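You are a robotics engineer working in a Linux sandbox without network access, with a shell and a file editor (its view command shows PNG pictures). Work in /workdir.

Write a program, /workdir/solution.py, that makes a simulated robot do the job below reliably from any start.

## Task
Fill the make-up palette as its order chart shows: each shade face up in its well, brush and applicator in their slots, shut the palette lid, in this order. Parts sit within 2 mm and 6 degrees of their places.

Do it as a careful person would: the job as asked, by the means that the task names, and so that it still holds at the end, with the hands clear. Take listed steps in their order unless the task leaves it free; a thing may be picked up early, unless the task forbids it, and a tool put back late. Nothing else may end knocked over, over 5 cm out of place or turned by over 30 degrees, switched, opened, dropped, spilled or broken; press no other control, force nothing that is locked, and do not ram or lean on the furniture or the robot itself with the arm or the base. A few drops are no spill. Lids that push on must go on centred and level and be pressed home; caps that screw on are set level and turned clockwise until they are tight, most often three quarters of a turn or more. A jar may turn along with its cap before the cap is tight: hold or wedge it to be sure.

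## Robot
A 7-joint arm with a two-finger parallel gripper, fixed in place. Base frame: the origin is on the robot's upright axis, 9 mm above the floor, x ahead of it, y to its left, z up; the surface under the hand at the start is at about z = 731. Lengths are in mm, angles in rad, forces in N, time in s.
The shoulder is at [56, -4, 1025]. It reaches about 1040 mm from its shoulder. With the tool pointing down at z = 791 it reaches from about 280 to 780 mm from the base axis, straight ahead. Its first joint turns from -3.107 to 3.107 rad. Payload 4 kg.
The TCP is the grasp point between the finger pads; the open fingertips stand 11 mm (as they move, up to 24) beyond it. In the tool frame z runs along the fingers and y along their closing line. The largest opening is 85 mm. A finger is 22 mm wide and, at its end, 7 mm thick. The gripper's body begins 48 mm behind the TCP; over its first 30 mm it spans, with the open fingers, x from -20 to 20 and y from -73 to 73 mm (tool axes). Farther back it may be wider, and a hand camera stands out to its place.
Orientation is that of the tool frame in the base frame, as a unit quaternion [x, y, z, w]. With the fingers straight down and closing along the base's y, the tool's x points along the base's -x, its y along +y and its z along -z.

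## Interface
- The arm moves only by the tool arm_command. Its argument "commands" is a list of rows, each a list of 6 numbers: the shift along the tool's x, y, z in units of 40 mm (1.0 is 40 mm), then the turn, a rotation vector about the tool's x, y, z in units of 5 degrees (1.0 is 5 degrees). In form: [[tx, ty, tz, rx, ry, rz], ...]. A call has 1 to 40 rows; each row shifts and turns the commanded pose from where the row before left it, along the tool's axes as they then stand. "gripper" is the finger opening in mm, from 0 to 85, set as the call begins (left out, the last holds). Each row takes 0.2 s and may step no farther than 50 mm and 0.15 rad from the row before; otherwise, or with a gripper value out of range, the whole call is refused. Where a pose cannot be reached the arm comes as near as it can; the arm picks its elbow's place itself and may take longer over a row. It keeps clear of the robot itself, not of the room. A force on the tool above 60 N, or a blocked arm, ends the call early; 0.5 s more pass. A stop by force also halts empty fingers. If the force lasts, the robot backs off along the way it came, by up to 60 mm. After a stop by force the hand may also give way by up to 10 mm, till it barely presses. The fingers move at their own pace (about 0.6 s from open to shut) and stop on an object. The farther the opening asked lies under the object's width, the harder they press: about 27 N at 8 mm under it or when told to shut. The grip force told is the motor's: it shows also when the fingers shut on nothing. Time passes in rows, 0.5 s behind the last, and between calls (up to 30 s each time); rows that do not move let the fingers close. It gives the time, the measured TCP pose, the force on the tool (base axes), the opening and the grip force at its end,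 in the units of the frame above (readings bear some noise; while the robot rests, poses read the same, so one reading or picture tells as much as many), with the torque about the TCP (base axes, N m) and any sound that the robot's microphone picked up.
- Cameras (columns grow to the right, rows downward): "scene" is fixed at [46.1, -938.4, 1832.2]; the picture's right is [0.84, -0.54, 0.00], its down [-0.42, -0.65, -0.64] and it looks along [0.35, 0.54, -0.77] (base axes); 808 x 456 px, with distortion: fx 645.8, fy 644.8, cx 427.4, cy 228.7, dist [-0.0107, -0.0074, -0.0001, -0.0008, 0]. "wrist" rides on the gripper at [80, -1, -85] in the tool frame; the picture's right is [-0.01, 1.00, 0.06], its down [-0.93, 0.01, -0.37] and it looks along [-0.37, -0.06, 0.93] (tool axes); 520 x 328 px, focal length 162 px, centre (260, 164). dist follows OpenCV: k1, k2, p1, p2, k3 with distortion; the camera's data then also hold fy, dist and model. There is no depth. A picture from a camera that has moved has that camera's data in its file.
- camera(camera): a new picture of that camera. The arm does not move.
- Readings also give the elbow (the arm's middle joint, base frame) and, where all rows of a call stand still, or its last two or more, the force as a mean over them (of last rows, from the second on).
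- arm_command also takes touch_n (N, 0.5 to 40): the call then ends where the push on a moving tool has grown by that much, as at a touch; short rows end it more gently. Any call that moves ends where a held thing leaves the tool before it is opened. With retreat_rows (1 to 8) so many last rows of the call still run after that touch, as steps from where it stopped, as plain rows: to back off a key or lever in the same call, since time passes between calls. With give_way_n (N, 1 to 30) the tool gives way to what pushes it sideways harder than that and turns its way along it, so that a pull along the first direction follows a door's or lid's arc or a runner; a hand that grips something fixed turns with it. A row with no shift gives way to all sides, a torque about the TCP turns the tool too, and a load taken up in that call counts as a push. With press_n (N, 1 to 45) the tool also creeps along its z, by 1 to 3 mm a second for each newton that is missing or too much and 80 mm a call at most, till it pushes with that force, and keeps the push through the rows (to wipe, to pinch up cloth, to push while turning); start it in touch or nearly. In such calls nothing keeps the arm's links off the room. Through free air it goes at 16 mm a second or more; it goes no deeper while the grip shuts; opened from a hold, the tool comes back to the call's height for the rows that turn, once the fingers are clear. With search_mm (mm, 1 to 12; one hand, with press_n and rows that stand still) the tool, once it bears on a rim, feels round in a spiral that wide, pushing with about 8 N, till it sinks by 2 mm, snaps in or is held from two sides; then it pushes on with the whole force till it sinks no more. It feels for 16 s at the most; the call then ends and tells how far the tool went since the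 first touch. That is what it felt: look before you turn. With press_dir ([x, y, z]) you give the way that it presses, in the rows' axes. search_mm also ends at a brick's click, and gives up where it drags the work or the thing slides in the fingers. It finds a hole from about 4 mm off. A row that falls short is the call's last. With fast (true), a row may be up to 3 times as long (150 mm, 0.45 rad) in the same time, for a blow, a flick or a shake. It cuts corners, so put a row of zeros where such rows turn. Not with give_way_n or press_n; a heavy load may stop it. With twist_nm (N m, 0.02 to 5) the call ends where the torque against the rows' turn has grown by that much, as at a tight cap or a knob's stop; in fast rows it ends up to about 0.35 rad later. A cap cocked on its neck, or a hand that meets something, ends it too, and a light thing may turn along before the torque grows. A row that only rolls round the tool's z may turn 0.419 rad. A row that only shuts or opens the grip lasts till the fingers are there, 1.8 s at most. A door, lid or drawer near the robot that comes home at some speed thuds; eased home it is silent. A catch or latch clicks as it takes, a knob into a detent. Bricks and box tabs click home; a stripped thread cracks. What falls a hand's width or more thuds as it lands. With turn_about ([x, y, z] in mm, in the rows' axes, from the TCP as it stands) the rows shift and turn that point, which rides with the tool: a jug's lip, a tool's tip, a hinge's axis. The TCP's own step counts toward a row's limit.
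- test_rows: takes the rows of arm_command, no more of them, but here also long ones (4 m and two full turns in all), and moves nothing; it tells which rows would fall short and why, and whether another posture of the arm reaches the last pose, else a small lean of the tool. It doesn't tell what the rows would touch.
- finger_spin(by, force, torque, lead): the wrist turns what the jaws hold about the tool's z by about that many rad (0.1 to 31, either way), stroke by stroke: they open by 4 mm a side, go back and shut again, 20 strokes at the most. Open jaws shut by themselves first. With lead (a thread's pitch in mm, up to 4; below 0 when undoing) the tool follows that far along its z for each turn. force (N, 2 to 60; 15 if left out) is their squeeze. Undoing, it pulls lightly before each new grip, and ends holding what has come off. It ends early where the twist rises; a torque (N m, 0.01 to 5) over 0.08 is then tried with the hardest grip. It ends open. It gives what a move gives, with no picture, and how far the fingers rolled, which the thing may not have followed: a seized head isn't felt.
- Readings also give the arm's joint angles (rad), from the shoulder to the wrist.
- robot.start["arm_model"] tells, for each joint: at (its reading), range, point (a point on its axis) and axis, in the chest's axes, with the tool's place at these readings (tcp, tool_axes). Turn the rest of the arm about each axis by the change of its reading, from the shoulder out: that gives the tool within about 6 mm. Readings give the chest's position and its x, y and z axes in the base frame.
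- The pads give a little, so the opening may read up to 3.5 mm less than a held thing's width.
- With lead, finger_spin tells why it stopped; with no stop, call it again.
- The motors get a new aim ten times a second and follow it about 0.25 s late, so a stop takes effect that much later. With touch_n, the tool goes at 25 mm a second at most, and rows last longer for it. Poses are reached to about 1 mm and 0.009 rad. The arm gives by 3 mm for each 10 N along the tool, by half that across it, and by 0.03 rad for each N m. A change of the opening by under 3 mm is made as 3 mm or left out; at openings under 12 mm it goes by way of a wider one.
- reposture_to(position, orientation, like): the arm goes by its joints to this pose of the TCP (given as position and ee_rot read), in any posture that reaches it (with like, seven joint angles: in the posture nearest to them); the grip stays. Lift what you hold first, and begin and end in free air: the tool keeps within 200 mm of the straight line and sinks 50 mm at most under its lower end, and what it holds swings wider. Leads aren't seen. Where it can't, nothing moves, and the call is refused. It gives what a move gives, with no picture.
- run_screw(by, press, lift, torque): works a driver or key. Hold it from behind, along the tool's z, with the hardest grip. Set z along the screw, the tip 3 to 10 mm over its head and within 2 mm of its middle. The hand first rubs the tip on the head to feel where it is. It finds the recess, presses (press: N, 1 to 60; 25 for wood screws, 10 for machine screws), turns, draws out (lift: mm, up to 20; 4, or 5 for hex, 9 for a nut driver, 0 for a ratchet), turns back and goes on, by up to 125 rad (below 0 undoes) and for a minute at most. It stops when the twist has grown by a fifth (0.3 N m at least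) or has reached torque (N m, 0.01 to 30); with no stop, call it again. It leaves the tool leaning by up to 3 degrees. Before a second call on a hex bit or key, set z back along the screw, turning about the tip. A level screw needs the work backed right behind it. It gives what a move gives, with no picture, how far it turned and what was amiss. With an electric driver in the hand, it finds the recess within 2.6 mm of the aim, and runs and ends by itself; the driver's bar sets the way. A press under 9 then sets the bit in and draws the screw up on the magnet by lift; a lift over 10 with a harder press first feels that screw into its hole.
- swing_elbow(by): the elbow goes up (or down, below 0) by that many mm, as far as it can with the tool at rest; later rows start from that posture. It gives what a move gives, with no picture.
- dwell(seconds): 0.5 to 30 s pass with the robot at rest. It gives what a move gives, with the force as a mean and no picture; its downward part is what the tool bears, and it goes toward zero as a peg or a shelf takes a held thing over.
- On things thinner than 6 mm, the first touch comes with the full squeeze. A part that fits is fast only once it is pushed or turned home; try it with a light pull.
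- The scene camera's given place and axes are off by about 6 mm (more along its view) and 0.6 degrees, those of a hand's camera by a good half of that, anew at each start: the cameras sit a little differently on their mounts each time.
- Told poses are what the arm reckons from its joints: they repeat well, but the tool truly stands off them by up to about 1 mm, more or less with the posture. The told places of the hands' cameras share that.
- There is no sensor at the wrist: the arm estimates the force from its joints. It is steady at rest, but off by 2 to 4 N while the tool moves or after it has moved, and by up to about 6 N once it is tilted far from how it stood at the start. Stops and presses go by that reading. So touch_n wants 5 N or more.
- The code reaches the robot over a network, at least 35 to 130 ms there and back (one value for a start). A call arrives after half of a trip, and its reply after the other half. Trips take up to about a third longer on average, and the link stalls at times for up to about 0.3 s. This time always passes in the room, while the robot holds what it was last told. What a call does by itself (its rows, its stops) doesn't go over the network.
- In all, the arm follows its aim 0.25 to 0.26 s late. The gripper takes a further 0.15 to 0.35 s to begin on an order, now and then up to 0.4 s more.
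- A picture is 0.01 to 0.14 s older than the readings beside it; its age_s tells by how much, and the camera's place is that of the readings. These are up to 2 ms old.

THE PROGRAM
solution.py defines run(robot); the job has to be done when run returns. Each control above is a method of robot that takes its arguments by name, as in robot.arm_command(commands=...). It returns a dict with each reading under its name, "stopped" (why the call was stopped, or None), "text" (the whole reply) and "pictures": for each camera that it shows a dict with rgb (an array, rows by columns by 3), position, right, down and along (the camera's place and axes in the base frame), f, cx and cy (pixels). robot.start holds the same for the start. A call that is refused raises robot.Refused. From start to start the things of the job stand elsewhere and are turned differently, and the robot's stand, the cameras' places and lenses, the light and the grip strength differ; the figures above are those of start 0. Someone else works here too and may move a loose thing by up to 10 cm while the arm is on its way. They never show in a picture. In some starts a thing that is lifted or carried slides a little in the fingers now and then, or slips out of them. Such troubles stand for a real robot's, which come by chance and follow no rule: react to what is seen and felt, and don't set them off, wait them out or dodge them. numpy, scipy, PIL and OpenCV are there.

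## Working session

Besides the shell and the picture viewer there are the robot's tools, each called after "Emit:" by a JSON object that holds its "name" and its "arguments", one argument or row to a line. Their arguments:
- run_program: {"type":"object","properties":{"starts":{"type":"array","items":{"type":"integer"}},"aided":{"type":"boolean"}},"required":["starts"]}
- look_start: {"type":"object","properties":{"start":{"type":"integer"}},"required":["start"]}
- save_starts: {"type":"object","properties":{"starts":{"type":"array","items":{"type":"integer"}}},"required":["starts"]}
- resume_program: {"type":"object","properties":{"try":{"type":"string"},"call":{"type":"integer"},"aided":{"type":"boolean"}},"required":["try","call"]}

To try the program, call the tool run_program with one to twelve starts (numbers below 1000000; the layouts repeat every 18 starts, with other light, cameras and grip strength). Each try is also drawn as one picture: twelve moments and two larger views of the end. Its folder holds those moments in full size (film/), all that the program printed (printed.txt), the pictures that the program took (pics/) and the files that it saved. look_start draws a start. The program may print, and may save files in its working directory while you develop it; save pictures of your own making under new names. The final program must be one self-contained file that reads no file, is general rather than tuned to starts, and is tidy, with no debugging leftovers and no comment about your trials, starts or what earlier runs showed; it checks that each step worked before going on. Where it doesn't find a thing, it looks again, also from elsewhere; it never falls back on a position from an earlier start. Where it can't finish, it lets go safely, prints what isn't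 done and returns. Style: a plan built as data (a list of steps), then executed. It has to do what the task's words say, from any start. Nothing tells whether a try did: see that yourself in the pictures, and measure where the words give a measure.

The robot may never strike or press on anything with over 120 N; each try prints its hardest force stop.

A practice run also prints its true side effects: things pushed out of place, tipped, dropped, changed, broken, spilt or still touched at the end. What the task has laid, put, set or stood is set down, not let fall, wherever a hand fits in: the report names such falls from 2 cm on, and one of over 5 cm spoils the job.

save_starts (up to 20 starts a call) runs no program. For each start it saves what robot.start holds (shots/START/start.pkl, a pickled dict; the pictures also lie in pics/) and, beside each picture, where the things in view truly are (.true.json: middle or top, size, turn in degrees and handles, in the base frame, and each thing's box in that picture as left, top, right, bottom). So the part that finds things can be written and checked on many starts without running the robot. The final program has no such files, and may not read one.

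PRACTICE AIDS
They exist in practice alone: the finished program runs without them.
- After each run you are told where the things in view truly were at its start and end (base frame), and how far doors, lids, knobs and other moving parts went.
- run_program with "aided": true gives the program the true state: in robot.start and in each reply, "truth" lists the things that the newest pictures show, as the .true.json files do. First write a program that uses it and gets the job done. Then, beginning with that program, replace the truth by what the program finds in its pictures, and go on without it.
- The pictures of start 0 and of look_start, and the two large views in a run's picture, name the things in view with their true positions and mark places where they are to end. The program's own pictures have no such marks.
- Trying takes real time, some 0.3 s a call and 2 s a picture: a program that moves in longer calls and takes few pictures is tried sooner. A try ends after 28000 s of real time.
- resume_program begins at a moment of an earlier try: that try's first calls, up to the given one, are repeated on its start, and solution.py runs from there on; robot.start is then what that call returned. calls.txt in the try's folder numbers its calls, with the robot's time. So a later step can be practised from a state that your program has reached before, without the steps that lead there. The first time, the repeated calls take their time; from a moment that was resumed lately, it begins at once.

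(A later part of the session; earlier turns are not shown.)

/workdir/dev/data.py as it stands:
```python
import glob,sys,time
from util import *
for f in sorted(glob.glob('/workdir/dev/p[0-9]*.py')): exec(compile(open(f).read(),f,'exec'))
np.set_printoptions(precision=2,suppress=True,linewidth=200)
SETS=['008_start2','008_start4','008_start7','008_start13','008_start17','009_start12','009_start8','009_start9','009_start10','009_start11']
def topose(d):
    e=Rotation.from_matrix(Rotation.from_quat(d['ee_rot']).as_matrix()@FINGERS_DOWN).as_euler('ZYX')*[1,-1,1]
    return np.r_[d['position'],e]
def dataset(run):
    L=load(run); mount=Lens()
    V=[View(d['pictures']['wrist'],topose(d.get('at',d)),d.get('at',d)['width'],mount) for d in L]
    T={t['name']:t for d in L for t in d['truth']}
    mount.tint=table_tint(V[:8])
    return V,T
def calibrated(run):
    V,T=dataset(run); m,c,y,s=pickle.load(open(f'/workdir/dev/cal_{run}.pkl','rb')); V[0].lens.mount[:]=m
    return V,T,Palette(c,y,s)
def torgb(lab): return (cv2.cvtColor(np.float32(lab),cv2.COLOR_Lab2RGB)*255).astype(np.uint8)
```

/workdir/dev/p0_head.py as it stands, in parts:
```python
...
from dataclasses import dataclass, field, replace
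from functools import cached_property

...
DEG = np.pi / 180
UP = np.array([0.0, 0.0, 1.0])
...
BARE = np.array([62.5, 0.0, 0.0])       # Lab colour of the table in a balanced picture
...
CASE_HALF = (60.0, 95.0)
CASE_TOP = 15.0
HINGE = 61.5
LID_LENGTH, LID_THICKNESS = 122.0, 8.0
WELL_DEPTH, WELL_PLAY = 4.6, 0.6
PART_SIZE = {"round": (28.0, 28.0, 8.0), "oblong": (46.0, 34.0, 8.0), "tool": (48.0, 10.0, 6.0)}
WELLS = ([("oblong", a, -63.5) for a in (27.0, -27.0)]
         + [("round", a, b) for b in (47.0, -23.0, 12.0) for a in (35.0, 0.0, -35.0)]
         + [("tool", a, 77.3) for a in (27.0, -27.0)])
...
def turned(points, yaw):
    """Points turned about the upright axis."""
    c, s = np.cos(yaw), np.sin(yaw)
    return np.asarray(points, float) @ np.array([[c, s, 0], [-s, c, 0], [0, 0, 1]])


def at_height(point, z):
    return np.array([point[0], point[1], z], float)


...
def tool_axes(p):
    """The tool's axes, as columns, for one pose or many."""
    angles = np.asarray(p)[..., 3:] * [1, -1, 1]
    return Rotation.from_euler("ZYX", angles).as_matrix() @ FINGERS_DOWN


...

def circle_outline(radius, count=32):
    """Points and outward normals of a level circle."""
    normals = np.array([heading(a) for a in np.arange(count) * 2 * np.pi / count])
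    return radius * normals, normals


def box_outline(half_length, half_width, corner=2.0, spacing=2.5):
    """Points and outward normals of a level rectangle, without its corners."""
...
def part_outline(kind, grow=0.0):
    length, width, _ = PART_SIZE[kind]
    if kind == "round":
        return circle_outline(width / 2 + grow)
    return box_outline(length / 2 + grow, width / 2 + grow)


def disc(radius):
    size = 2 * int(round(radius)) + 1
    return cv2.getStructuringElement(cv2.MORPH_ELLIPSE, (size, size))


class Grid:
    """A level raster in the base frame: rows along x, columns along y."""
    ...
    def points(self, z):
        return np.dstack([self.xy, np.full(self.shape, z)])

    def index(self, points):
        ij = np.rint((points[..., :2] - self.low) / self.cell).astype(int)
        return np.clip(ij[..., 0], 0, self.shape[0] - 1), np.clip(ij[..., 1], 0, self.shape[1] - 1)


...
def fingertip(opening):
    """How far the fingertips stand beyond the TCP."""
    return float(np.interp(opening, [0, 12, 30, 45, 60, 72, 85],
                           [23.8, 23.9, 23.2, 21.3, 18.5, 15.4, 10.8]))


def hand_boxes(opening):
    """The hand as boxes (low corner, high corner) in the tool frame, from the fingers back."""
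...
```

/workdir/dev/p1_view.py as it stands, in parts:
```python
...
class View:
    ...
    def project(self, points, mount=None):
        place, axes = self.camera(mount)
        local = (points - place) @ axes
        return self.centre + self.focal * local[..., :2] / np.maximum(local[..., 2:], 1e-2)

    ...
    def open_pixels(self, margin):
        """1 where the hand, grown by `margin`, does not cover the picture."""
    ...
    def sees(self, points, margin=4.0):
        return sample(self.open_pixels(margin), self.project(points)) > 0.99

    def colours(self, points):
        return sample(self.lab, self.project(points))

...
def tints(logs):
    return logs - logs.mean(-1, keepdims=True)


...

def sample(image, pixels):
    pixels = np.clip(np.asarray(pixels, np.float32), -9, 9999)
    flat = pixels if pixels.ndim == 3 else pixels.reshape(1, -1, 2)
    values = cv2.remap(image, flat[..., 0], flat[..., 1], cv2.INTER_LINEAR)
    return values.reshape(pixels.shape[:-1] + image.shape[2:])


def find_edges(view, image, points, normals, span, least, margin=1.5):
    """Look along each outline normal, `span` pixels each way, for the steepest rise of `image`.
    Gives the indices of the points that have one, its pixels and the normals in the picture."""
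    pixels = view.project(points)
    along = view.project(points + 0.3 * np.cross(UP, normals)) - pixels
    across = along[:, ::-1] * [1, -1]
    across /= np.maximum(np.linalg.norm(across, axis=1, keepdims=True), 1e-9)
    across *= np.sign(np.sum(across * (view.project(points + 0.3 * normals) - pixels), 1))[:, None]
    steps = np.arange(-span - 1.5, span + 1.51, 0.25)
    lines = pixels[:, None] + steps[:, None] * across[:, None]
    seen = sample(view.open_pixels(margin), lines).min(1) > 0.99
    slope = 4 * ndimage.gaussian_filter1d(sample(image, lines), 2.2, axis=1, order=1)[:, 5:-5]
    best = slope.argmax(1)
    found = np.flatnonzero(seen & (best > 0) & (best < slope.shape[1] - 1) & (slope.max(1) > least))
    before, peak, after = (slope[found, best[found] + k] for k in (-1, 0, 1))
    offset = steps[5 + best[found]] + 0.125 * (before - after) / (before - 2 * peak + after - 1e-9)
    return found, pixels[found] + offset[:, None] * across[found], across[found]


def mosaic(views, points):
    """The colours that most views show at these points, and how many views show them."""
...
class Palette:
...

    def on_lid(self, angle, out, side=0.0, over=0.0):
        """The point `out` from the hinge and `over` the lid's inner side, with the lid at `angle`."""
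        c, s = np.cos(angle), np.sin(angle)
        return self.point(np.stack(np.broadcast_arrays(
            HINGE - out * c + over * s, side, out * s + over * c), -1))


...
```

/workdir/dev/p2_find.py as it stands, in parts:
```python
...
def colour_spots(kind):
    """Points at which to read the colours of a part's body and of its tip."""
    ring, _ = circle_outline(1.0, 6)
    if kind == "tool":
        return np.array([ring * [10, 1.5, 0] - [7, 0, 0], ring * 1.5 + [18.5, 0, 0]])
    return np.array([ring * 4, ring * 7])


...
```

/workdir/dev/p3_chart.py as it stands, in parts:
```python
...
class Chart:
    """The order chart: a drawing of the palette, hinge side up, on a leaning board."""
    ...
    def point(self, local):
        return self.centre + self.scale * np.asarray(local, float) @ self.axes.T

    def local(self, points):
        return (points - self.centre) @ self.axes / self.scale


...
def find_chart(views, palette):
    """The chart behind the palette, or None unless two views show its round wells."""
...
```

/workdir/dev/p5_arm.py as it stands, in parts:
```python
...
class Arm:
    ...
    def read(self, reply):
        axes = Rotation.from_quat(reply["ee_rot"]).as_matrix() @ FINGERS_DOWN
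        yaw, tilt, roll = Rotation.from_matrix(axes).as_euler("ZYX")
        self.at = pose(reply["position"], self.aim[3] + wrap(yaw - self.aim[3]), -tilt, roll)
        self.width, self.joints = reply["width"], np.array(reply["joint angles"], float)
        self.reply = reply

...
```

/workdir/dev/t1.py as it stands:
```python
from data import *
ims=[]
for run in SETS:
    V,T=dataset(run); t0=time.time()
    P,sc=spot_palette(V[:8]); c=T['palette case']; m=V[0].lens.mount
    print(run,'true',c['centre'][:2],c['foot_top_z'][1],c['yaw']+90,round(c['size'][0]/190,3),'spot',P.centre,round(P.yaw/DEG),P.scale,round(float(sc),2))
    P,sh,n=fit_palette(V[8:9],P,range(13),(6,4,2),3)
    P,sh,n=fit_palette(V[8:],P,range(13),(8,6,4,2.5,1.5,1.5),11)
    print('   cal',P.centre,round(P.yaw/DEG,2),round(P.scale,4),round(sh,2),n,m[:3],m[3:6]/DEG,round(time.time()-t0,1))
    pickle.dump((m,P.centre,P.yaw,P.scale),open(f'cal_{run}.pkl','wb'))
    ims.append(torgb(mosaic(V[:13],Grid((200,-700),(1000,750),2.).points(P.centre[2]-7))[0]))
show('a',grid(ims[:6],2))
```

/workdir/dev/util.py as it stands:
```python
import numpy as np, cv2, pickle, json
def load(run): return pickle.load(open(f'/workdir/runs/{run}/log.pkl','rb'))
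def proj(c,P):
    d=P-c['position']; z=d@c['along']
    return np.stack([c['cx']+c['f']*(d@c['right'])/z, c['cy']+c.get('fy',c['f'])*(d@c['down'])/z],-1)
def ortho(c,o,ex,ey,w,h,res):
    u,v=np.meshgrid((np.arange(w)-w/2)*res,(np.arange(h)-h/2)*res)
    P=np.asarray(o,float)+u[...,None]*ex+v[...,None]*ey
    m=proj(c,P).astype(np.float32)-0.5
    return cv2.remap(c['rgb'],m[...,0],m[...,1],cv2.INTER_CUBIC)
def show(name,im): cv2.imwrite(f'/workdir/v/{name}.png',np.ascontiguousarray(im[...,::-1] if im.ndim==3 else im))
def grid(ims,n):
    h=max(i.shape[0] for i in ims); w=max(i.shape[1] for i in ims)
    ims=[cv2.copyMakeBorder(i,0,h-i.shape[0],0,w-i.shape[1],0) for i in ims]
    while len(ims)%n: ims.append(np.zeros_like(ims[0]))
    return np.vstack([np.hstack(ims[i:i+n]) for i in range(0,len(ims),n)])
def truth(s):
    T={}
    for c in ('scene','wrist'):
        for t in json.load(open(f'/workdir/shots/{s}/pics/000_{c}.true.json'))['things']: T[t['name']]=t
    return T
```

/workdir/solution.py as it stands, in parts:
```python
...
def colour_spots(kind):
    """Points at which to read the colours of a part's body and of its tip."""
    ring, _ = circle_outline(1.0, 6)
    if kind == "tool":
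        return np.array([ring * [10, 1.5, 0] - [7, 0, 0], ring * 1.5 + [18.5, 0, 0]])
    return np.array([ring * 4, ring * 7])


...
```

```bash
cd /workdir/dev; sed -i "s/^SETS=\[/SETS=['010_start0','010_start1','010_start14','011_start3','011_start5','011_start6','011_start15','011_start16',/" data.py
sed -i 's/fit_palette(V\[8:\],/fit_palette(V[8:13],/' t1.py; python t1.py | head -16 | cut -c1-120
cat > t4.py <<'E'
from data import *
ims=[]
for run in SETS:
    V,T,P=calibrated(run); t0=time.time()
    C=find_chart(V,P); t=T.get('palette order chart')
    if C is None: print(run,None); continue
    print(run,P.local(C.centre)*P.scale,round(C.yaw/DEG,1),round(C.slope/DEG,1),round(C.scale,3),'foot',round((C.centre[2]-P.centre[2]+15*P.scale)/C.scale/np.sin(C.slope),1),t and ('true',t['yaw']+90,turned(t['centre']-C.centre,-C.yaw)/C.scale,np.array(t['size'])/C.scale))
    ims.append(torgb(mosaic(V,C.point(Grid((-110,-140),(110,140),.6).points(0)))[0])[::-1,::-1])
show('a',grid(ims[:6],3))
E
python t4.py
```

```text
010_start0 true [541.0, -163.0] 747.0 -4.0 1.058 spot [ 534. -158.  755.] -3 1.08 1.63
   cal [ 541.04 -162.34  745.55] -3.23 1.0735 0.94 2983 [-3.12 -1.1   6.45] [-0.12  0.28 -0.42] 1.4
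010_start1 true [549.0, 265.0] 760.0 1.0 1.042 spot [542. 262. 755.] 0 1.08 1.69
   cal [548.49 264.73 758.03] 0.65 1.0497 0.94 2979 [-2.78  0.38 -3.27] [-0.44 -0.11  0.07] 1.3
010_start14 true [585.0, 48.0] 760.0 5.0 1.016 spot [586.  50. 755.] 6 1.08 1.59
   cal [584.62  47.82 758.71] 5.25 1.0229 0.94 2994 [-0.89  0.32 -4.05] [ 0.44 -0.35 -0.16] 1.3
011_start3 true [570.0, 34.0] 763.0 -5.0 0.932 spot [570.  38. 755.] -6 1.0 1.54
   cal [569.26  34.16 761.85] -4.51 0.937 0.94 2922 [-5.2  -0.16  3.2 ] [ 0.1   0.12 -0.1 ] 1.3
011_start5 true [593.0, 128.0] 755.0 3.0 0.989 spot [590. 130. 755.] 3 1.0 1.61
   cal [593.45 128.39 753.8 ] 2.16 0.9996 0.92 2952 [ 1.86 -0.36  6.11] [-0.22 -0.52  0.21] 1.3
011_start6 true [574.0, 105.0] 761.0 -2.0 0.937 spot [570. 110. 755.] 0 0.92 1.32
   cal [573.86 104.78 760.45] -1.65 0.9439 0.95 2914 [-5.52  2.77 -0.09] [-0.02  0.31 -0.28] 1.3
011_start15 true [613.0, 161.0] 748.0 2.0 1.005 spot [602. 158. 755.] 0 1.08 1.31
   cal [612.37 161.58 747.42] 1.6 1.0121 0.95 2881 [ 1.94  0.78 -8.5 ] [-0.18 -0.03  0.42] 1.4
011_start16 true [573.0, 92.0] 762.0 4.0 1.042 spot [574.  90. 755.] 3 1.08 1.69
   cal [572.33  91.55 760.77] 3.95 1.0495 0.94 2974 [-0.57 -1.24  6.72] [0.28 0.26 0.11] 1.2
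010_start0 [318.32 -68.11 103.61] -6.3 61.3 1.663 foot 82.1 ('true', -7.0, array([18.17, -0.26,  7.12]), array([246.52, 113.04, 155.73]))
010_start1 [301.56 -33.39 103.68] -7.6 60.2 1.711 foot 80.4 ('true', -8.0, array([16.28, -0.05,  8.94]), array([246.07, 112.81, 155.47]))
010_start14 [277.82  54.84 114.81] -0.4 59.9 1.814 foot 82.9 ('true', 0.0, array([18.6 ,  0.21,  7.98]), array([249.15, 114.1 , 157.1 ]))
011_start3 [285.02  97.43 100.35] 2.8 60.8 1.614 foot 81.2 ('true', 3.0, array([18.53, -0.82,  7.93]), array([246.6 , 113.39, 156.14]))
011_start5 [288.29  -8.98 115.92] 2.7 60.1 1.836 foot 82.3 ('true', 3.0, array([17.57,  1.21,  7.23]), array([247.25, 113.28, 156.3 ]))
011_start6 [193.29  61.3   98.01] -3.2 59.3 1.593 foot 81.9 ('true', -4.0, array([17.74, -0.58,  7.87]), array([246.11, 113.01, 155.7 ]))
011_start15 [294.34  42.37 105.83] -3.5 58.9 1.701 foot 83.1 ('true', -4.0, array([17.47, -0.77,  8.09]), array([248.67, 114.05, 156.96]))
011_start16 [271.32 -14.52 111.19] 1.6 59.7 1.787 foot 82.2 ('true', 1.0, array([17.9 , -0.36,  7.85]), array([247.31, 113.58, 156.11]))
008_start2 None
008_start4 None
008_start7 None
008_start13 [282.48  15.26  98.11] 11.0 59.9 1.624 foot 80.4 ('true', 11.0, array([16.59, -0.38,  7.63]), array([243.21, 111.44, 153.31]))
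008_start17 [ 269.94 -116.43  100.94] -6.4 58.0 1.616 foot 84.0 None
009_start12 None
009_start8 None
009_start9 None
009_start10 None
009_start11 None
```

View /workdir/v/a.png

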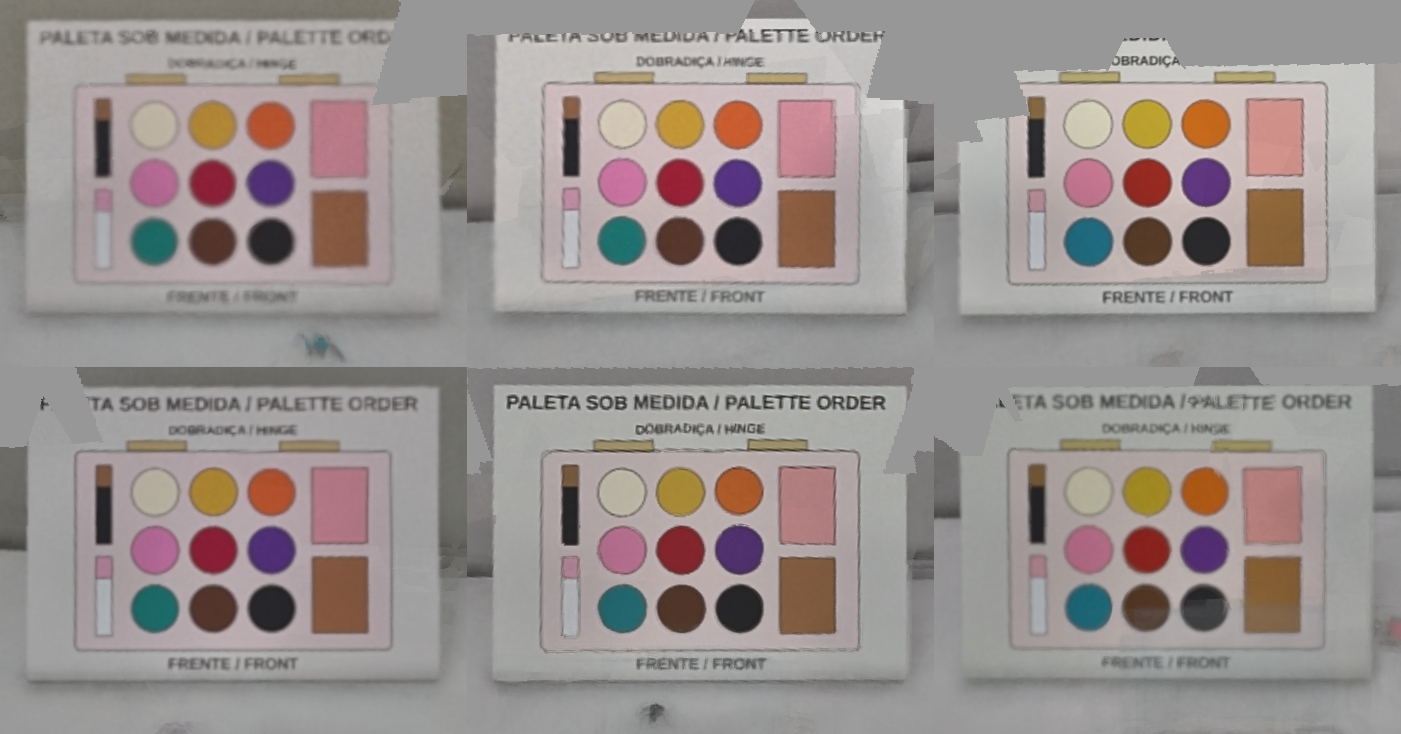

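```bash
cd /workdir/dev; cat >> data.py <<'E'
NAMES=['pink blusher','brown bronzer']+[n+' eyeshadow' for n in 'cream pink teal orange purple black gold red brown'.split()]+['eye brush','sponge applicator']
KIND=lambda n:'round' if 'eyeshadow' in n else 'oblong' if n in('pink blusher','brown bronzer') else 'tool' if n in('eye brush','sponge applicator') else None
E
cat > t5.py <<'E'
from data import *
rows=[];D=[]
for run in SETS:
    V,T,P=calibrated(run)
    C=find_chart(V,P)
    if C is None: continue
    a=np.array([np.median(mosaic(V,C.point(colour_spots(k)+[x,y,0]))[0],1)[-1] for k,x,y in WELLS]+[BARE]*2)
    b=np.array([np.median(mosaic(V,at_height(T[n]['centre'],P.centre[2]-7)+turned(colour_spots(KIND(n)),np.radians(T[n]['yaw']+90)*(1) + (np.pi if T[n]['tilt']>170 else 0)))[0],1)[-1] for n in NAMES+['blue eyeshadow','green eyeshadow']])
    rows+= [a,b,0*a]; D.append((a,b))
    h=lambda c:np.degrees(np.arctan2(c[:,2],c[:,1]))
    print(run,((h(b)-h(a)+180)%360-180).round()[:13], (b[:13,0]-a[:13,0]).round())
pickle.dump(D,open('cols.pkl','wb'))
im=torgb(np.array(rows)); im=np.repeat(np.repeat(im,[22,22,5]*(len(rows)//3),0),44,1)
show('a',im)
E
python t5.py
```

```text
010_start0 [10.  5.  8. 11. 18.  7.  2. 19.  4. 11. 12. 15. 12.] [-5. -0. -3. -0.  2. -4. -2. -2. -6. -3. -3.  3. -1.]
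010_start1 [11.  4.  7.  6. 18.  0.  2. 10.  3.  6.  6.  5.  9.] [ -4.  -1.  -3.  -2.  -2.  -2.  -2.   0.  -8.  -4.  -1. -11.  -2.]
010_start14 [-12. -11.  -1.  -4. -13.  -9.  -2.   4.  -2.  -5.  -3.  -8.  -4.] [-4.  1. -2.  1.  1. -1. -3.  0. -5. -3. -2. -7. -1.]
011_start3 [  2.   7.  -6.   5.   5.  -0.  -0. -14.  -1.   2.   3.   2.   0.] [-2. -1. -9. -3. -8. -6. -4. 11. -9. -6. -6. -3.  4.]
011_start5 [  4.  -2.  -5.  -5. -19.  -9.  -2. -18.  -7.  -9.  -9.  -4.  -1.] [ -6.  -3.  -5.  -5.  -5.  -8.  -4.  11. -10.  -5.  -3.  -7.   0.]
011_start6 [ -8.   1.   1.   3.  -5.  -2.  -1. 105.   0.  -2.   1.   5.  -0.] [ -6.  -9.  -6.  -2.  -7.  -5.  -4. -14.  -7.  -5.  -8.   3.  -5.]
011_start15 [ 9.  7. -0.  3. -3. -1.  0. 15.  0. -1.  2. -2.  3.] [-11.  -4. -10.  -6.  -7.  -7.  -5.  -2.  -9.  -6.  -4.  -1.  -2.]
011_start16 [12. -2.  6.  5. 12.  4.  1. -1.  3.  6.  7.  9.  2.] [-7. -3. -4. -2. -6. -5. -5. -3. -7. -4. -3.  6. -2.]
008_start13 [ 5.  6. -1.  7. 11.  2.  2. -9.  1.  7.  7.  4. 10.] [-8. -2. -3. -2. -3. -3. -3. -1. -4. -3. -1. -1. -3.]
008_start17 [ 13.  -6.  -2.  -1.  -7.  -5.  -1.  12.  -1. -12.  -6.   2.   6.] [-8. -5. -4. -3. -3. -4. -1.  0. -4.  4. -2.  3. -4.]
```

View /workdir/v/a.png

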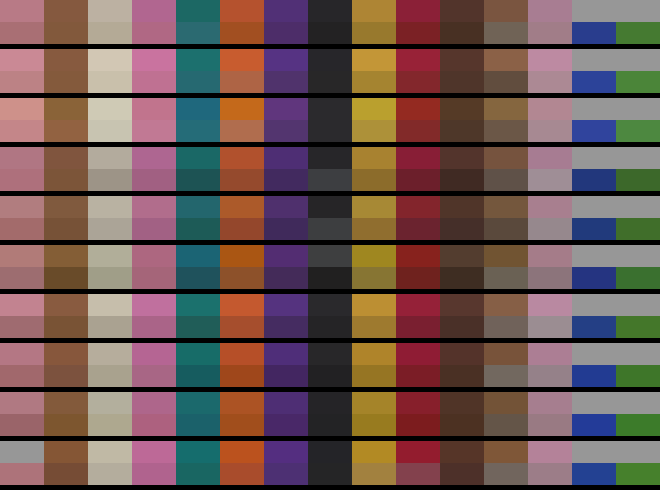

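```bash
cd /workdir/dev; cat > t5b.py <<'E'
from data import *
D=pickle.load(open('cols.pkl','rb'))
for wl in (0.3,0.5,0.7):
  for c0 in (15,25,50,1000):
    def f(c):
        C=np.linalg.norm(c[...,1:],axis=-1,keepdims=True)
        return np.concatenate([wl*c[...,:1],c[...,1:]*c0/np.hypot(C,c0)],-1)
    tr=[];fa=[]
    for a,b in D:
        d=np.linalg.norm(f(a[2:11])[:,None]-f(np.r_[b[2:11],b[13:]]),axis=-1)
        tr.append(np.diag(d).copy()); d[range(9),range(9)]=99; fa.append(d.min(1))
    print(wl,c0,np.max(tr,0).round(),np.min(fa,0).round(), (np.array(fa)/tr).min().round(2))
E
python t5b.py
cat > t6.py <<'E'
from data import *
ims=[]
for run in SETS[:12]:
    V,T,P=calibrated(run)
    ang=[t['now'] for d in load(run)[:13] for t in d['truth'] if t['name']=='palette lid'][-1]*DEG
    g=Grid((95,-110),(140,110),.5).xy
    ims.append(torgb(mosaic(V[1:13],P.on_lid(ang,g[...,0],g[...,1],1))[0]))
    h=P.local(np.array(T['palette lid']['handles'][0]))-[HINGE,0,0]; print(np.hypot(h[0],h[2]).round(1),(np.degrees(np.arctan2(h[2],-h[0]))-T['palette lid']['now']).round(1),end='; ')
show('a',grid(ims,3))
E
python t6.py
```

```text
0.3 15 [3. 3. 4. 3. 2. 4. 3. 3. 3.] [ 8.  8. 12.  6.  4. 10.  6.  6.  4.] 1.74
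0.3 25 [3. 4. 6. 4. 3. 4. 4. 6. 3.] [13. 11. 16.  9.  6. 11. 12.  8.  9.] 1.71
0.3 50 [ 4.  6.  7. 11.  7.  4.  7. 12.  4.] [16. 15. 19. 13. 10. 12. 18. 12. 14.] 1.18
0.3 1000 [ 4.  9.  8. 28. 15.  4. 17. 24.  5.] [17. 17. 21. 20. 15. 12. 25. 16. 15.] 0.86
0.5 15 [5. 3. 5. 4. 3. 7. 5. 4. 4.] [11. 11. 13.  7.  4. 10.  7.  7.  5.] 1.45
0.5 25 [5. 4. 6. 5. 3. 7. 6. 6. 4.] [15. 13. 17. 10.  6. 12. 12.  9.  9.] 1.66
0.5 50 [ 5.  6.  7. 11.  8.  7.  7. 12.  5.] [22. 17. 20. 15. 10. 12. 19. 13. 16.] 1.23
0.5 1000 [ 5.  9.  8. 28. 15.  7. 17. 24.  5.] [24. 21. 22. 21. 15. 13. 26. 16. 16.] 0.87
0.7 15 [ 7.  4.  6.  6.  4. 10.  7.  4.  6.] [15. 13. 13.  7.  4. 11.  7.  8.  5.] 1.11
0.7 25 [ 7.  5.  6.  6.  4. 10.  7.  6.  6.] [18. 16. 18. 10.  6. 12. 14. 10.  9.] 1.24
0.7 50 [ 7.  6.  7. 11.  8. 10.  8. 13.  6.] [24. 19. 21. 16. 10. 13. 20. 13. 16.] 1.3
0.7 1000 [ 7.  9.  8. 28. 15. 10. 17. 24.  6.] [31. 23. 23. 23. 15. 13. 27. 17. 17.] 0.9
124.3 2.0; 126.1 2.5; 125.6 2.6; 126.4 2.8; 124.6 2.6; 125.2 2.1; 126.0 2.7; 125.4 2.4; 126.5 2.5; 125.8 2.3; 125.9 1.5; 125.5 2.2; 
```

View /workdir/v/a.png

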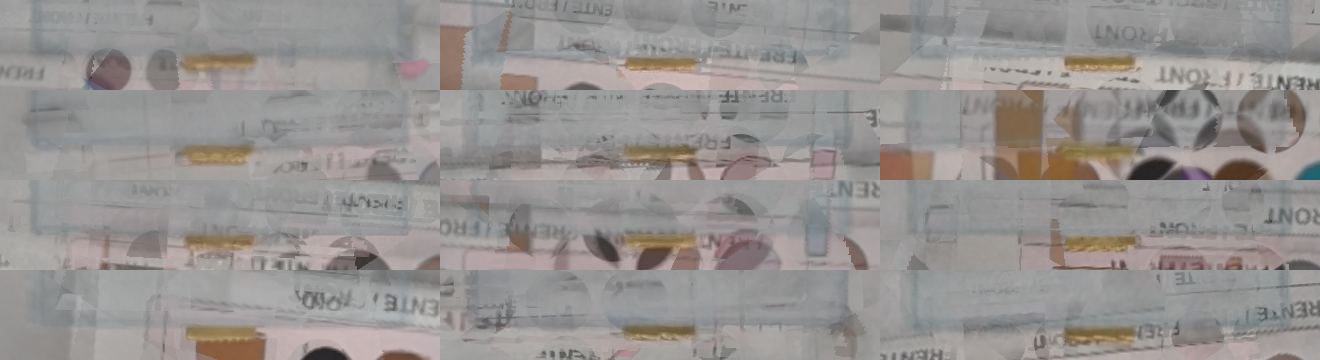

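```bash
cd /workdir/dev; cat > t5b.py <<'E'
from data import *
D=pickle.load(open('cols.pkl','rb'))
for wl in (0.2,0.35,0.5):
  for c0 in (0.1,0.15,0.2,0.3):
    def f(c):
        rgb=cv2.cvtColor(np.float32(c)[None],cv2.COLOR_Lab2RGB)[0]; t=tints(rgb)
        C=np.linalg.norm(t,axis=-1,keepdims=True)
        return np.concatenate([wl*c[...,:1],t*25/np.hypot(C,c0)],-1)
    tr=[];fa=[]
    for a,b in D:
        d=np.linalg.norm(f(a[2:11])[:,None]-f(np.r_[b[2:11],b[13:]]),axis=-1)
        tr.append(np.diag(d).copy()); d[range(9),range(9)]=99; fa.append(d.min(1))
    print(wl,c0,np.max(tr,0).round(),np.min(fa,0).round(), (np.array(fa)/tr).min().round(2))
E
python t5b.py
```

```text
0.2 0.1 [3. 5. 3. 4. 3. 3. 3. 4. 3.] [ 9.  9. 15.  7. 15. 17.  8.  6.  5.] 1.54
0.2 0.15 [3. 4. 3. 4. 4. 3. 3. 4. 3.] [11.  8. 15.  7. 14. 12.  8.  6.  7.] 1.65
0.2 0.2 [3. 4. 3. 4. 4. 3. 3. 4. 3.] [11.  8. 13.  7. 13. 10.  8.  7.  8.] 1.8
0.2 0.3 [2. 3. 4. 5. 4. 3. 4. 6. 2.] [10.  7. 11.  6. 11.  7.  7.  6.  7.] 1.41
0.35 0.1 [4. 5. 4. 4. 3. 5. 4. 4. 4.] [11. 11. 16.  8. 15. 17.  9.  8.  7.] 1.87
0.35 0.15 [4. 4. 4. 4. 4. 5. 4. 4. 4.] [12. 11. 15.  7. 14. 13.  9.  8.  8.] 1.81
0.35 0.2 [4. 4. 4. 4. 4. 5. 4. 5. 3.] [13. 10. 14.  7. 13. 10.  9.  7.  8.] 1.74
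0.35 0.3 [4. 3. 4. 5. 4. 5. 4. 6. 3.] [12.  9. 12.  6. 11.  7.  8.  6.  7.] 1.43
0.5 0.1 [5. 5. 4. 5. 3. 7. 5. 4. 5.] [13. 13. 16.  8. 15. 17. 10.  9.  7.] 1.55
0.5 0.15 [5. 4. 5. 5. 4. 7. 5. 4. 5.] [14. 13. 15.  7. 14. 13. 11.  8.  8.] 1.49
0.5 0.2 [5. 4. 5. 5. 4. 7. 5. 5. 4.] [15. 12. 14.  7. 13. 10. 10.  8.  8.] 1.43
0.5 0.3 [5. 3. 5. 5. 4. 7. 5. 6. 4.] [14. 11. 12.  6. 11.  7. 10.  7.  7.] 1.06
```

```bash
cd /workdir/dev; cat > p2_find.py <<'E'


# --------------------------------------------------------------------------------------- parts

@dataclass(eq=False)
class Part:
    kind: str
    centre: np.ndarray      # middle of the top face
    yaw: float              # direction of the long side; for a tool, of its tip
    well: int = -1          # where the chart wants it; -1 for a spare
    doubt: float = 0.0      # how badly its shape and colour match
    pitch: float = 0.0
    bank: float = 0.0

    def point(self, local, scale):
        axes = Rotation.from_euler("ZYX", [self.yaw, self.pitch, self.bank]).as_matrix()
        return self.centre + scale * np.asarray(local, float) @ axes.T

    def gap(self, points, scale):
        """Level distance of points from the part's outline."""
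        local = turned(points - self.centre, -self.yaw)[..., :2]
        half = scale * np.array(PART_SIZE[self.kind][:2]) / 2
        if self.kind == "round":
            return np.linalg.norm(local, axis=-1) - half[0]
        return box_gap(local, -half, half)


def is_bare(lab):
    return (np.hypot(lab[..., 1], lab[..., 2]) < 6.5) & (lab[..., 0] > BARE[0] - 15)


def shade(lab):
    """Colours in a space where distance tells shades apart and depends little on the light."""
    rgb = cv2.cvtColor(np.float32(lab).reshape(1, -1, 3), cv2.COLOR_Lab2RGB).reshape(np.shape(lab))
    hue = tints(rgb)
    strength = np.hypot(np.linalg.norm(hue, axis=-1, keepdims=True), 0.13)
    return np.concatenate([0.3 * lab[..., :1], 25 * hue / strength], -1)


def colour_spots(kind):
    """Points at which to read the colours of a part's body and of its tip."""
    ring, _ = circle_outline(1.0, 6)
    if kind == "tool":
        return np.array([ring * [10, 1.5, 0] + HANDLE_MIDDLE, ring * 1.5 + TIP_MIDDLE])
    return np.array([ring * 4, ring * 7])


def find_shapes(lab, cell, kind, least, shades=None):
    """Patches of a part's shape that are even inside and differ from all that surrounds them;
    a tool must also have the given shades. Gives scores, places and directions, the best first."""
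    length, width, _ = PART_SIZE[kind]
    if kind == "round":
        points, normals = circle_outline(width / 2, 12)
    else:
        points, normals = box_outline(length / 2, width / 2, corner=4.5, spacing=9.0)
    inner, outer, cores = points - 4.5 * normals, points + 3.5 * normals, 0 * points
    pad = int(40 / cell)
    padded = cv2.copyMakeBorder(lab, *[pad] * 4, cv2.BORDER_REPLICATE)
    likeness = []
    if kind == "tool":
        keep = np.abs(inner[:, 0] - HANDLE_END) > 3
        inner, outer = inner[keep], (points + 2.5 * normals)[keep]
        cores = np.where(inner[:, :1] > HANDLE_END, TIP_MIDDLE, HANDLE_MIDDLE)
        likeness = [np.clip((20 - np.linalg.norm(shade(padded) - s, axis=-1)) / 12, 0, 1)
                    for s in shades]
    padded[..., 0] *= 0.7

    def offset(image, point, yaw):
        i, j, _ = pad + np.rint(turned(point, yaw) / cell).astype(int)
        return image[i:i + lab.shape[0], j:j + lab.shape[1]]

    def contrasts(others, yaw):
        return np.array([cv2.transform(cv2.absdiff(offset(padded, a, yaw), offset(padded, b, yaw)),
                                       np.ones((1, 3))) for a, b in zip(inner, others)])

    yaws = np.arange(0, {"round": 1, "oblong": 180, "tool": 360}[kind], 10) * DEG
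    scores = []
    for yaw in yaws:
        steps = contrasts(outer, yaw)
        clear = steps / (steps + 3 + contrasts(cores, yaw).mean(0))
        score = clear.mean(0) - clear.std(0)
        for image, point in zip(likeness, (HANDLE_MIDDLE, TIP_MIDDLE)):
            score *= offset(image, point, yaw)
        scores.append(score)
    best, turn = np.max(scores, axis=0), np.argmax(scores, axis=0)
    peaks = np.argwhere((best > least) & (best >= cv2.dilate(best, disc(14 / cell))))
    return sorted(((best[i, j], (i, j), yaws[turn[i, j]]) for i, j in peaks), reverse=True)


def fit_part(views, part, scale, doubt, spans=(5, 3, 2)):
    """Fit a pan's coloured face, or a tool's handle, to its edges. `doubt` says how far the part
    may be from the guess: along, across, up, and in yaw, pitch and bank.
    Gives the part and the share of its outline that agrees with it."""
    points, normals = part_outline(part.kind, -PAN_RIM)
    if part.kind == "tool":
        points, normals = box_outline(HANDLE_END - HANDLE_MIDDLE[0], 5.0, spacing=1.2)
        points += HANDLE_MIDDLE
    doubt = np.r_[doubt, 0.5]
    images, outlines = [], []
    for view in views:
        body = np.median(view.colours(part.point(colour_spots(part.kind)[0], scale)), axis=0)
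        images.append(np.linalg.norm((view.lab - body) * np.float32([0.7, 1, 1]), axis=-1))
        # A dark handle's walls look like its top, so on the camera's side its foot is the edge.
        facing = turned(normals, part.yaw) * (view.place - part.point(points, scale))
        foot = (facing.sum(1) > 0) & (part.kind == "tool") & (body[0] < 40)
        outlines.append(points - np.outer(foot, UP) * PART_SIZE[part.kind][2])

    def unpack(values):
        return replace(part, centre=part.centre + turned(values[:3], part.yaw),
                       yaw=part.yaw + values[3], pitch=values[4], bank=values[5])

    def misses(values, edges):
        guess = unpack(values)
        return np.concatenate(
            [np.sum((view.project(guess.point(outline[found] + values[6] * normals[found], scale))
                     - pixels) * across, 1)
             for view, outline, (found, pixels, across) in zip(views, outlines, edges)]
            + [0.3 * values / doubt])

    values = np.zeros(7)
    for span in spans:
        guess = unpack(values)
        edges = [find_edges(view, image, guess.point(outline, scale), turned(normals, guess.yaw),
                            span, 1.0, 0.7) for view, image, outline in zip(views, images, outlines)]
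        fit = least_squares(misses, values, x_scale=doubt, loss="cauchy", f_scale=0.2 * span,
                            args=(edges,))
        values = fit.x
    return unpack(values), np.sum(np.abs(fit.fun[:-7]) < 0.7) / (len(points) * len(views))
E
cat >> p3_chart.py <<'E'


def read_order(views, chart):
    """The shades of body and tip that the chart shows in each well, or None if one is hidden."""
    order = []
    for kind, a, b in WELLS:
        lab, count = mosaic(views, chart.point(colour_spots(kind) + [a, b, 0]))
        if count.min() == 0:
            return None
        order.append(shade(np.median(lab, axis=1)))
    return np.array(order)
E
cat >> p1_view.py <<'E'


def find_lid(views, palette):
    """The lid's angle, from the gold clasp on its edge, or None."""
    angles = np.arange(0, 130, 0.5)[:, None] * DEG
    sides = np.array([-13.0, -6.0, 0.0, 6.0, 13.0])
    score = 0.0
    for view in views:
        def gold(turn, side):
            points = palette.on_lid(angles + turn * DEG, CLASP[0], side, CLASP[1])
            return view.colours(points)[..., 2] * view.sees(points, 1.5)
        beside = np.hstack([gold(0, [-25.0, 25.0]), gold(-5, [-8.0, 8.0]), gold(5, [-8.0, 8.0])])
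        excess = np.sort(gold(0, sides), 1)[:, 1:2] - beside
        score += np.clip(excess, -10, 15).mean(1).clip(0) / len(views)
    score = ndimage.gaussian_filter1d(score, 1.5)
    return angles[score.argmax(), 0] if score.max() > 3 else None
E
cat > p4_room.py <<'E'


# ----------------------------------------------------------------------------------- obstacles

class Room:
    """The tall things that the hand keeps clear of: the lid, the chart and whatever else stands
    on the table. The last is the space through which no view shows the bare table."""

    CELL, LOW, HIGH = 6.0, 30.0, 200.0

    def __init__(self, views, palette, chart, lid):
        self.palette, self.chart, self.lid = palette, chart, lid
        self.table = palette.centre[2] - CASE_TOP * palette.scale
        self.grid = Grid((100, -850), (1050, 850), self.CELL)
        floor = self.grid.points(self.table)
        taken = ((np.linalg.norm(self.grid.xy, axis=-1) > 300) & (palette.jig_gap(floor) > 10)
                 & ~self.behind_chart(floor))
        bare = [cv2.erode(np.float32(is_bare(view.lab)), disc(1)) * view.open_pixels(4.0)
                for view in views]
        solid = []
        for height in np.arange(0, self.HIGH + 60, self.CELL):
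            for view, image in zip(views, bare):
                pixels = view.project(floor[taken] + max(height, 4) * UP)
                taken[taken] = sample(image, pixels) < 0.5
            solid.append(taken & (height <= self.HIGH))
        solid = np.dstack(solid)
        solid &= solid[..., [int(self.LOW / self.CELL)]]
        self.distance = (ndimage.distance_transform_edt(~solid) - 0.5) * self.CELL

    def behind_chart(self, points):
        local = self.chart.local(points)
        return (local[..., 2] < 3) & (np.abs(local[..., 1]) < CHART_HALF_WIDTH + 10)

    def lid_gap(self, points):
        """A lid that leans back may sink on to its stop, so it takes up that whole sector."""
        local = self.palette.local(points) - [HINGE, 0, 0]
        last = LID_STOP if self.lid > 100 * DEG else self.lid + 3 * DEG
        angle = np.clip(np.arctan2(local[..., 0], local[..., 2]) + np.pi / 2, self.lid - DEG, last)
        c, s = np.cos(angle), np.sin(angle)
        in_lid = np.stack([local[..., 2] * s - local[..., 0] * c, local[..., 1],
                           local[..., 0] * s + local[..., 2] * c], -1)
        return self.palette.scale * box_gap(in_lid, (0, -CASE_HALF[1], 0),
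                                            (CLASP[0] + 2, CASE_HALF[1], LID_THICKNESS))

    def chart_gap(self, points):
        local = self.chart.local(points)
        height = points[..., 2] - self.chart.point([CHART_TOP, 0, 0])[2]
        return np.maximum(height, self.chart.scale * np.maximum(
            local[..., 2], np.abs(local[..., 1]) - CHART_HALF_WIDTH)) - 3

    def clearance(self, poses, opening, laden=False):
        """The least distance of the hand, at any of the poses, from anything tall."""
        poses = np.atleast_2d(poses)
        points = (hand_points(int(opening), laden) @ tool_axes(poses).transpose(0, 2, 1)
                  + poses[:, None, :3])
        level = np.clip((points[..., 2] - self.table) / self.CELL, 0, self.distance.shape[2] - 1)
        others = self.distance[(*self.grid.index(points), level.astype(int))]
        return min(others.min(), self.lid_gap(points).min(), self.chart_gap(points).min())
E
python - <<'E'
s=open('p0_head.py').read()
s=s.replace("from functools import cached_property","from functools import cached_property, lru_cache")
s=s.replace('''LID_LENGTH, LID_THICKNESS = 122.0, 8.0
''','''JIG_RIM = 16.0
LID_LENGTH, LID_THICKNESS, LID_STOP = 122.0, 8.0, 125 * DEG
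CLASP = (125.5, 5.0)                    # out from the hinge, and over the lid's inner side
''')
s=s.replace('''WELLS = (''','''PAN_RIM = 0.7
HANDLE_MIDDLE, HANDLE_END, TIP_MIDDLE = (-7.0, 0.0, 0.0), 10.0, (18.5, 0.0, 0.0)
CHART_HALF_WIDTH, CHART_TOP = 125.0, 100.0
WELLS = (''',1)
s=s.replace('''def circle_outline(''','''def box_gap(points, low, high):
    """Distance of points from a box; below zero inside it."""
    beyond = np.maximum(np.subtract(low, points), np.subtract(points, high))
    return np.linalg.norm(beyond.clip(0), axis=-1) + beyond.max(-1).clip(max=0)


def circle_outline(''',1)
s+='''

@lru_cache(maxsize=None)
def hand_points(opening, laden):
    """Points on the hand's surface, and on that of the largest part if it is `laden`."""
    tip = fingertip(opening)
    load = [((-28, -opening / 2, tip - 5), (28, opening / 2, tip + 6))] if laden else []
    points = []
    for low, high in hand_boxes(opening) + load:
        ticks = [np.linspace(a, b, int((b - a) / 14) + 2) for a, b in zip(low, high)]
        box = np.array(list(itertools.product(*ticks)))
        points.append(box[np.any((box == low) | (box == high), axis=1)])
    return np.vstack(points)
'''
open('p0_head.py','w').write(s)
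s=open('p1_view.py').read()
s=s.replace('''    def on_lid(''','''    def case_gap(self, points):
        return self.scale * box_gap(self.local(points)[..., :2], np.negative(CASE_HALF), CASE_HALF)

    def jig_gap(self, points):
        half = np.add(CASE_HALF, JIG_RIM)
        return self.scale * box_gap(self.local(points)[..., :2], -half, half)

    def on_lid(''')
a=s.index('def sample('); b=s.index('def find_edges(')
s=s[:a]+'''def sample(image, pixels):
    """The image's values at any array of pixels; zero outside the image."""
    flat = np.clip(np.float32(pixels).reshape(-1, 2), -9, 9999)
    rows = np.resize(flat, (len(flat) // 256 + 1, 256, 2))
    values = cv2.remap(image, rows, None, cv2.INTER_LINEAR).reshape(-1, *image.shape[2:])
    return values[:len(flat)].reshape(pixels.shape[:-1] + image.shape[2:])


'''+s[b:]
open('p1_view.py','w').write(s)
E
cat > t7.py <<'E'
from data import *
ims=[]
for run in SETS:
    V,T,P=calibrated(run); t0=time.time(); P.centre[2]+=1.2
    ang=[t['now'] for d in load(run)[:13] for t in d['truth'] if t['name']=='palette lid'][-1]
    lid=find_lid(V[:13],P)
    C=getchart(run,V,T,P)
    R=Room(V,P,C,lid)
    f=lambda vs:(lambda a:a and round(a/DEG-ang,1))(find_lid(vs,P))
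    print(run,ang,f(V[:13]),[f([v]) for v in V[8:13]],round(time.time()-t0,1))
    h=(R.distance<0).sum(2)*6; im=torgb(mosaic(V,R.grid.points(R.table+7))[0]); im[h>0]=cv2.applyColorMap(np.uint8(h*1.2),cv2.COLORMAP_JET)[...,::-1][h>0]
    ims.append(im)
show('a',grid(ims,5))
E
cat >> data.py <<'E'
def getchart(run,V,T,P):
    C=find_chart(V,P)
    if C is None:
        t=T.get('palette order chart') or truth(int(run.split('start')[1])).get('palette order chart')
        if t is None: return Chart(P.centre+turned([300,0,105],P.yaw),P.yaw,60*DEG,1.7)
        k=t['size'][0]/247.3; y=np.radians(t['yaw']+90); C=Chart(np.array(t['centre'])-k*turned([17.8,0,7.8],y),y,60*DEG,k)
    return C
E
python t7.py
```

```text
010_start0 111.2 -0.7 [np.float64(-1.7), None, None, np.float64(-30.7), None] 0.9
010_start1 112.3 -0.3 [np.float64(-1.3), None, None, np.float64(1.2), None] 0.7
010_start14 119.6 -0.1 [np.float64(-3.1), None, None, np.float64(-43.6), None] 0.7
011_start3 117.9 0.1 [np.float64(-2.4), None, None, np.float64(-39.4), None] 0.7
011_start5 113.5 0.0 [np.float64(-1.5), None, None, np.float64(1.5), None] 0.7
011_start6 114.1 None [np.float64(-2.1), None, None, np.float64(2.4), None] 0.7
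011_start15 118.4 -0.4 [np.float64(-3.4), np.float64(6.6), None, np.float64(1.6), None] 0.7
011_start16 120.2 -0.2 [np.float64(-5.2), None, None, np.float64(0.3), None] 0.7
008_start2 125.0 None [np.float64(-6.5), None, None, np.float64(0.0), None] 0.6
008_start4 118.1 -2.6 [np.float64(-2.6), None, None, np.float64(-41.6), None] 0.6
008_start7 116.6 -0.6 [np.float64(-2.1), None, None, np.float64(-38.6), None] 0.6
008_start13 112.2 -1.2 [np.float64(-0.7), None, None, None, None] 0.6
008_start17 113.3 -0.8 [np.float64(-1.3), None, None, np.float64(1.7), None] 0.6
009_start12 125.0 -0.5 [np.float64(-10.0), None, None, np.float64(0.5), None] 0.6
009_start8 125.0 0.0 [np.float64(-8.0), None, None, np.float64(1.0), None] 0.6
009_start9 121.1 -1.1 [np.float64(-4.6), None, None, np.float64(0.4), None] 0.7
009_start10 125.0 -1.0 [np.float64(-9.5), None, None, np.float64(0.5), None] 0.7
009_start11 118.4 -0.4 [np.float64(-2.9), None, None, np.float64(0.6), None] 0.7
```

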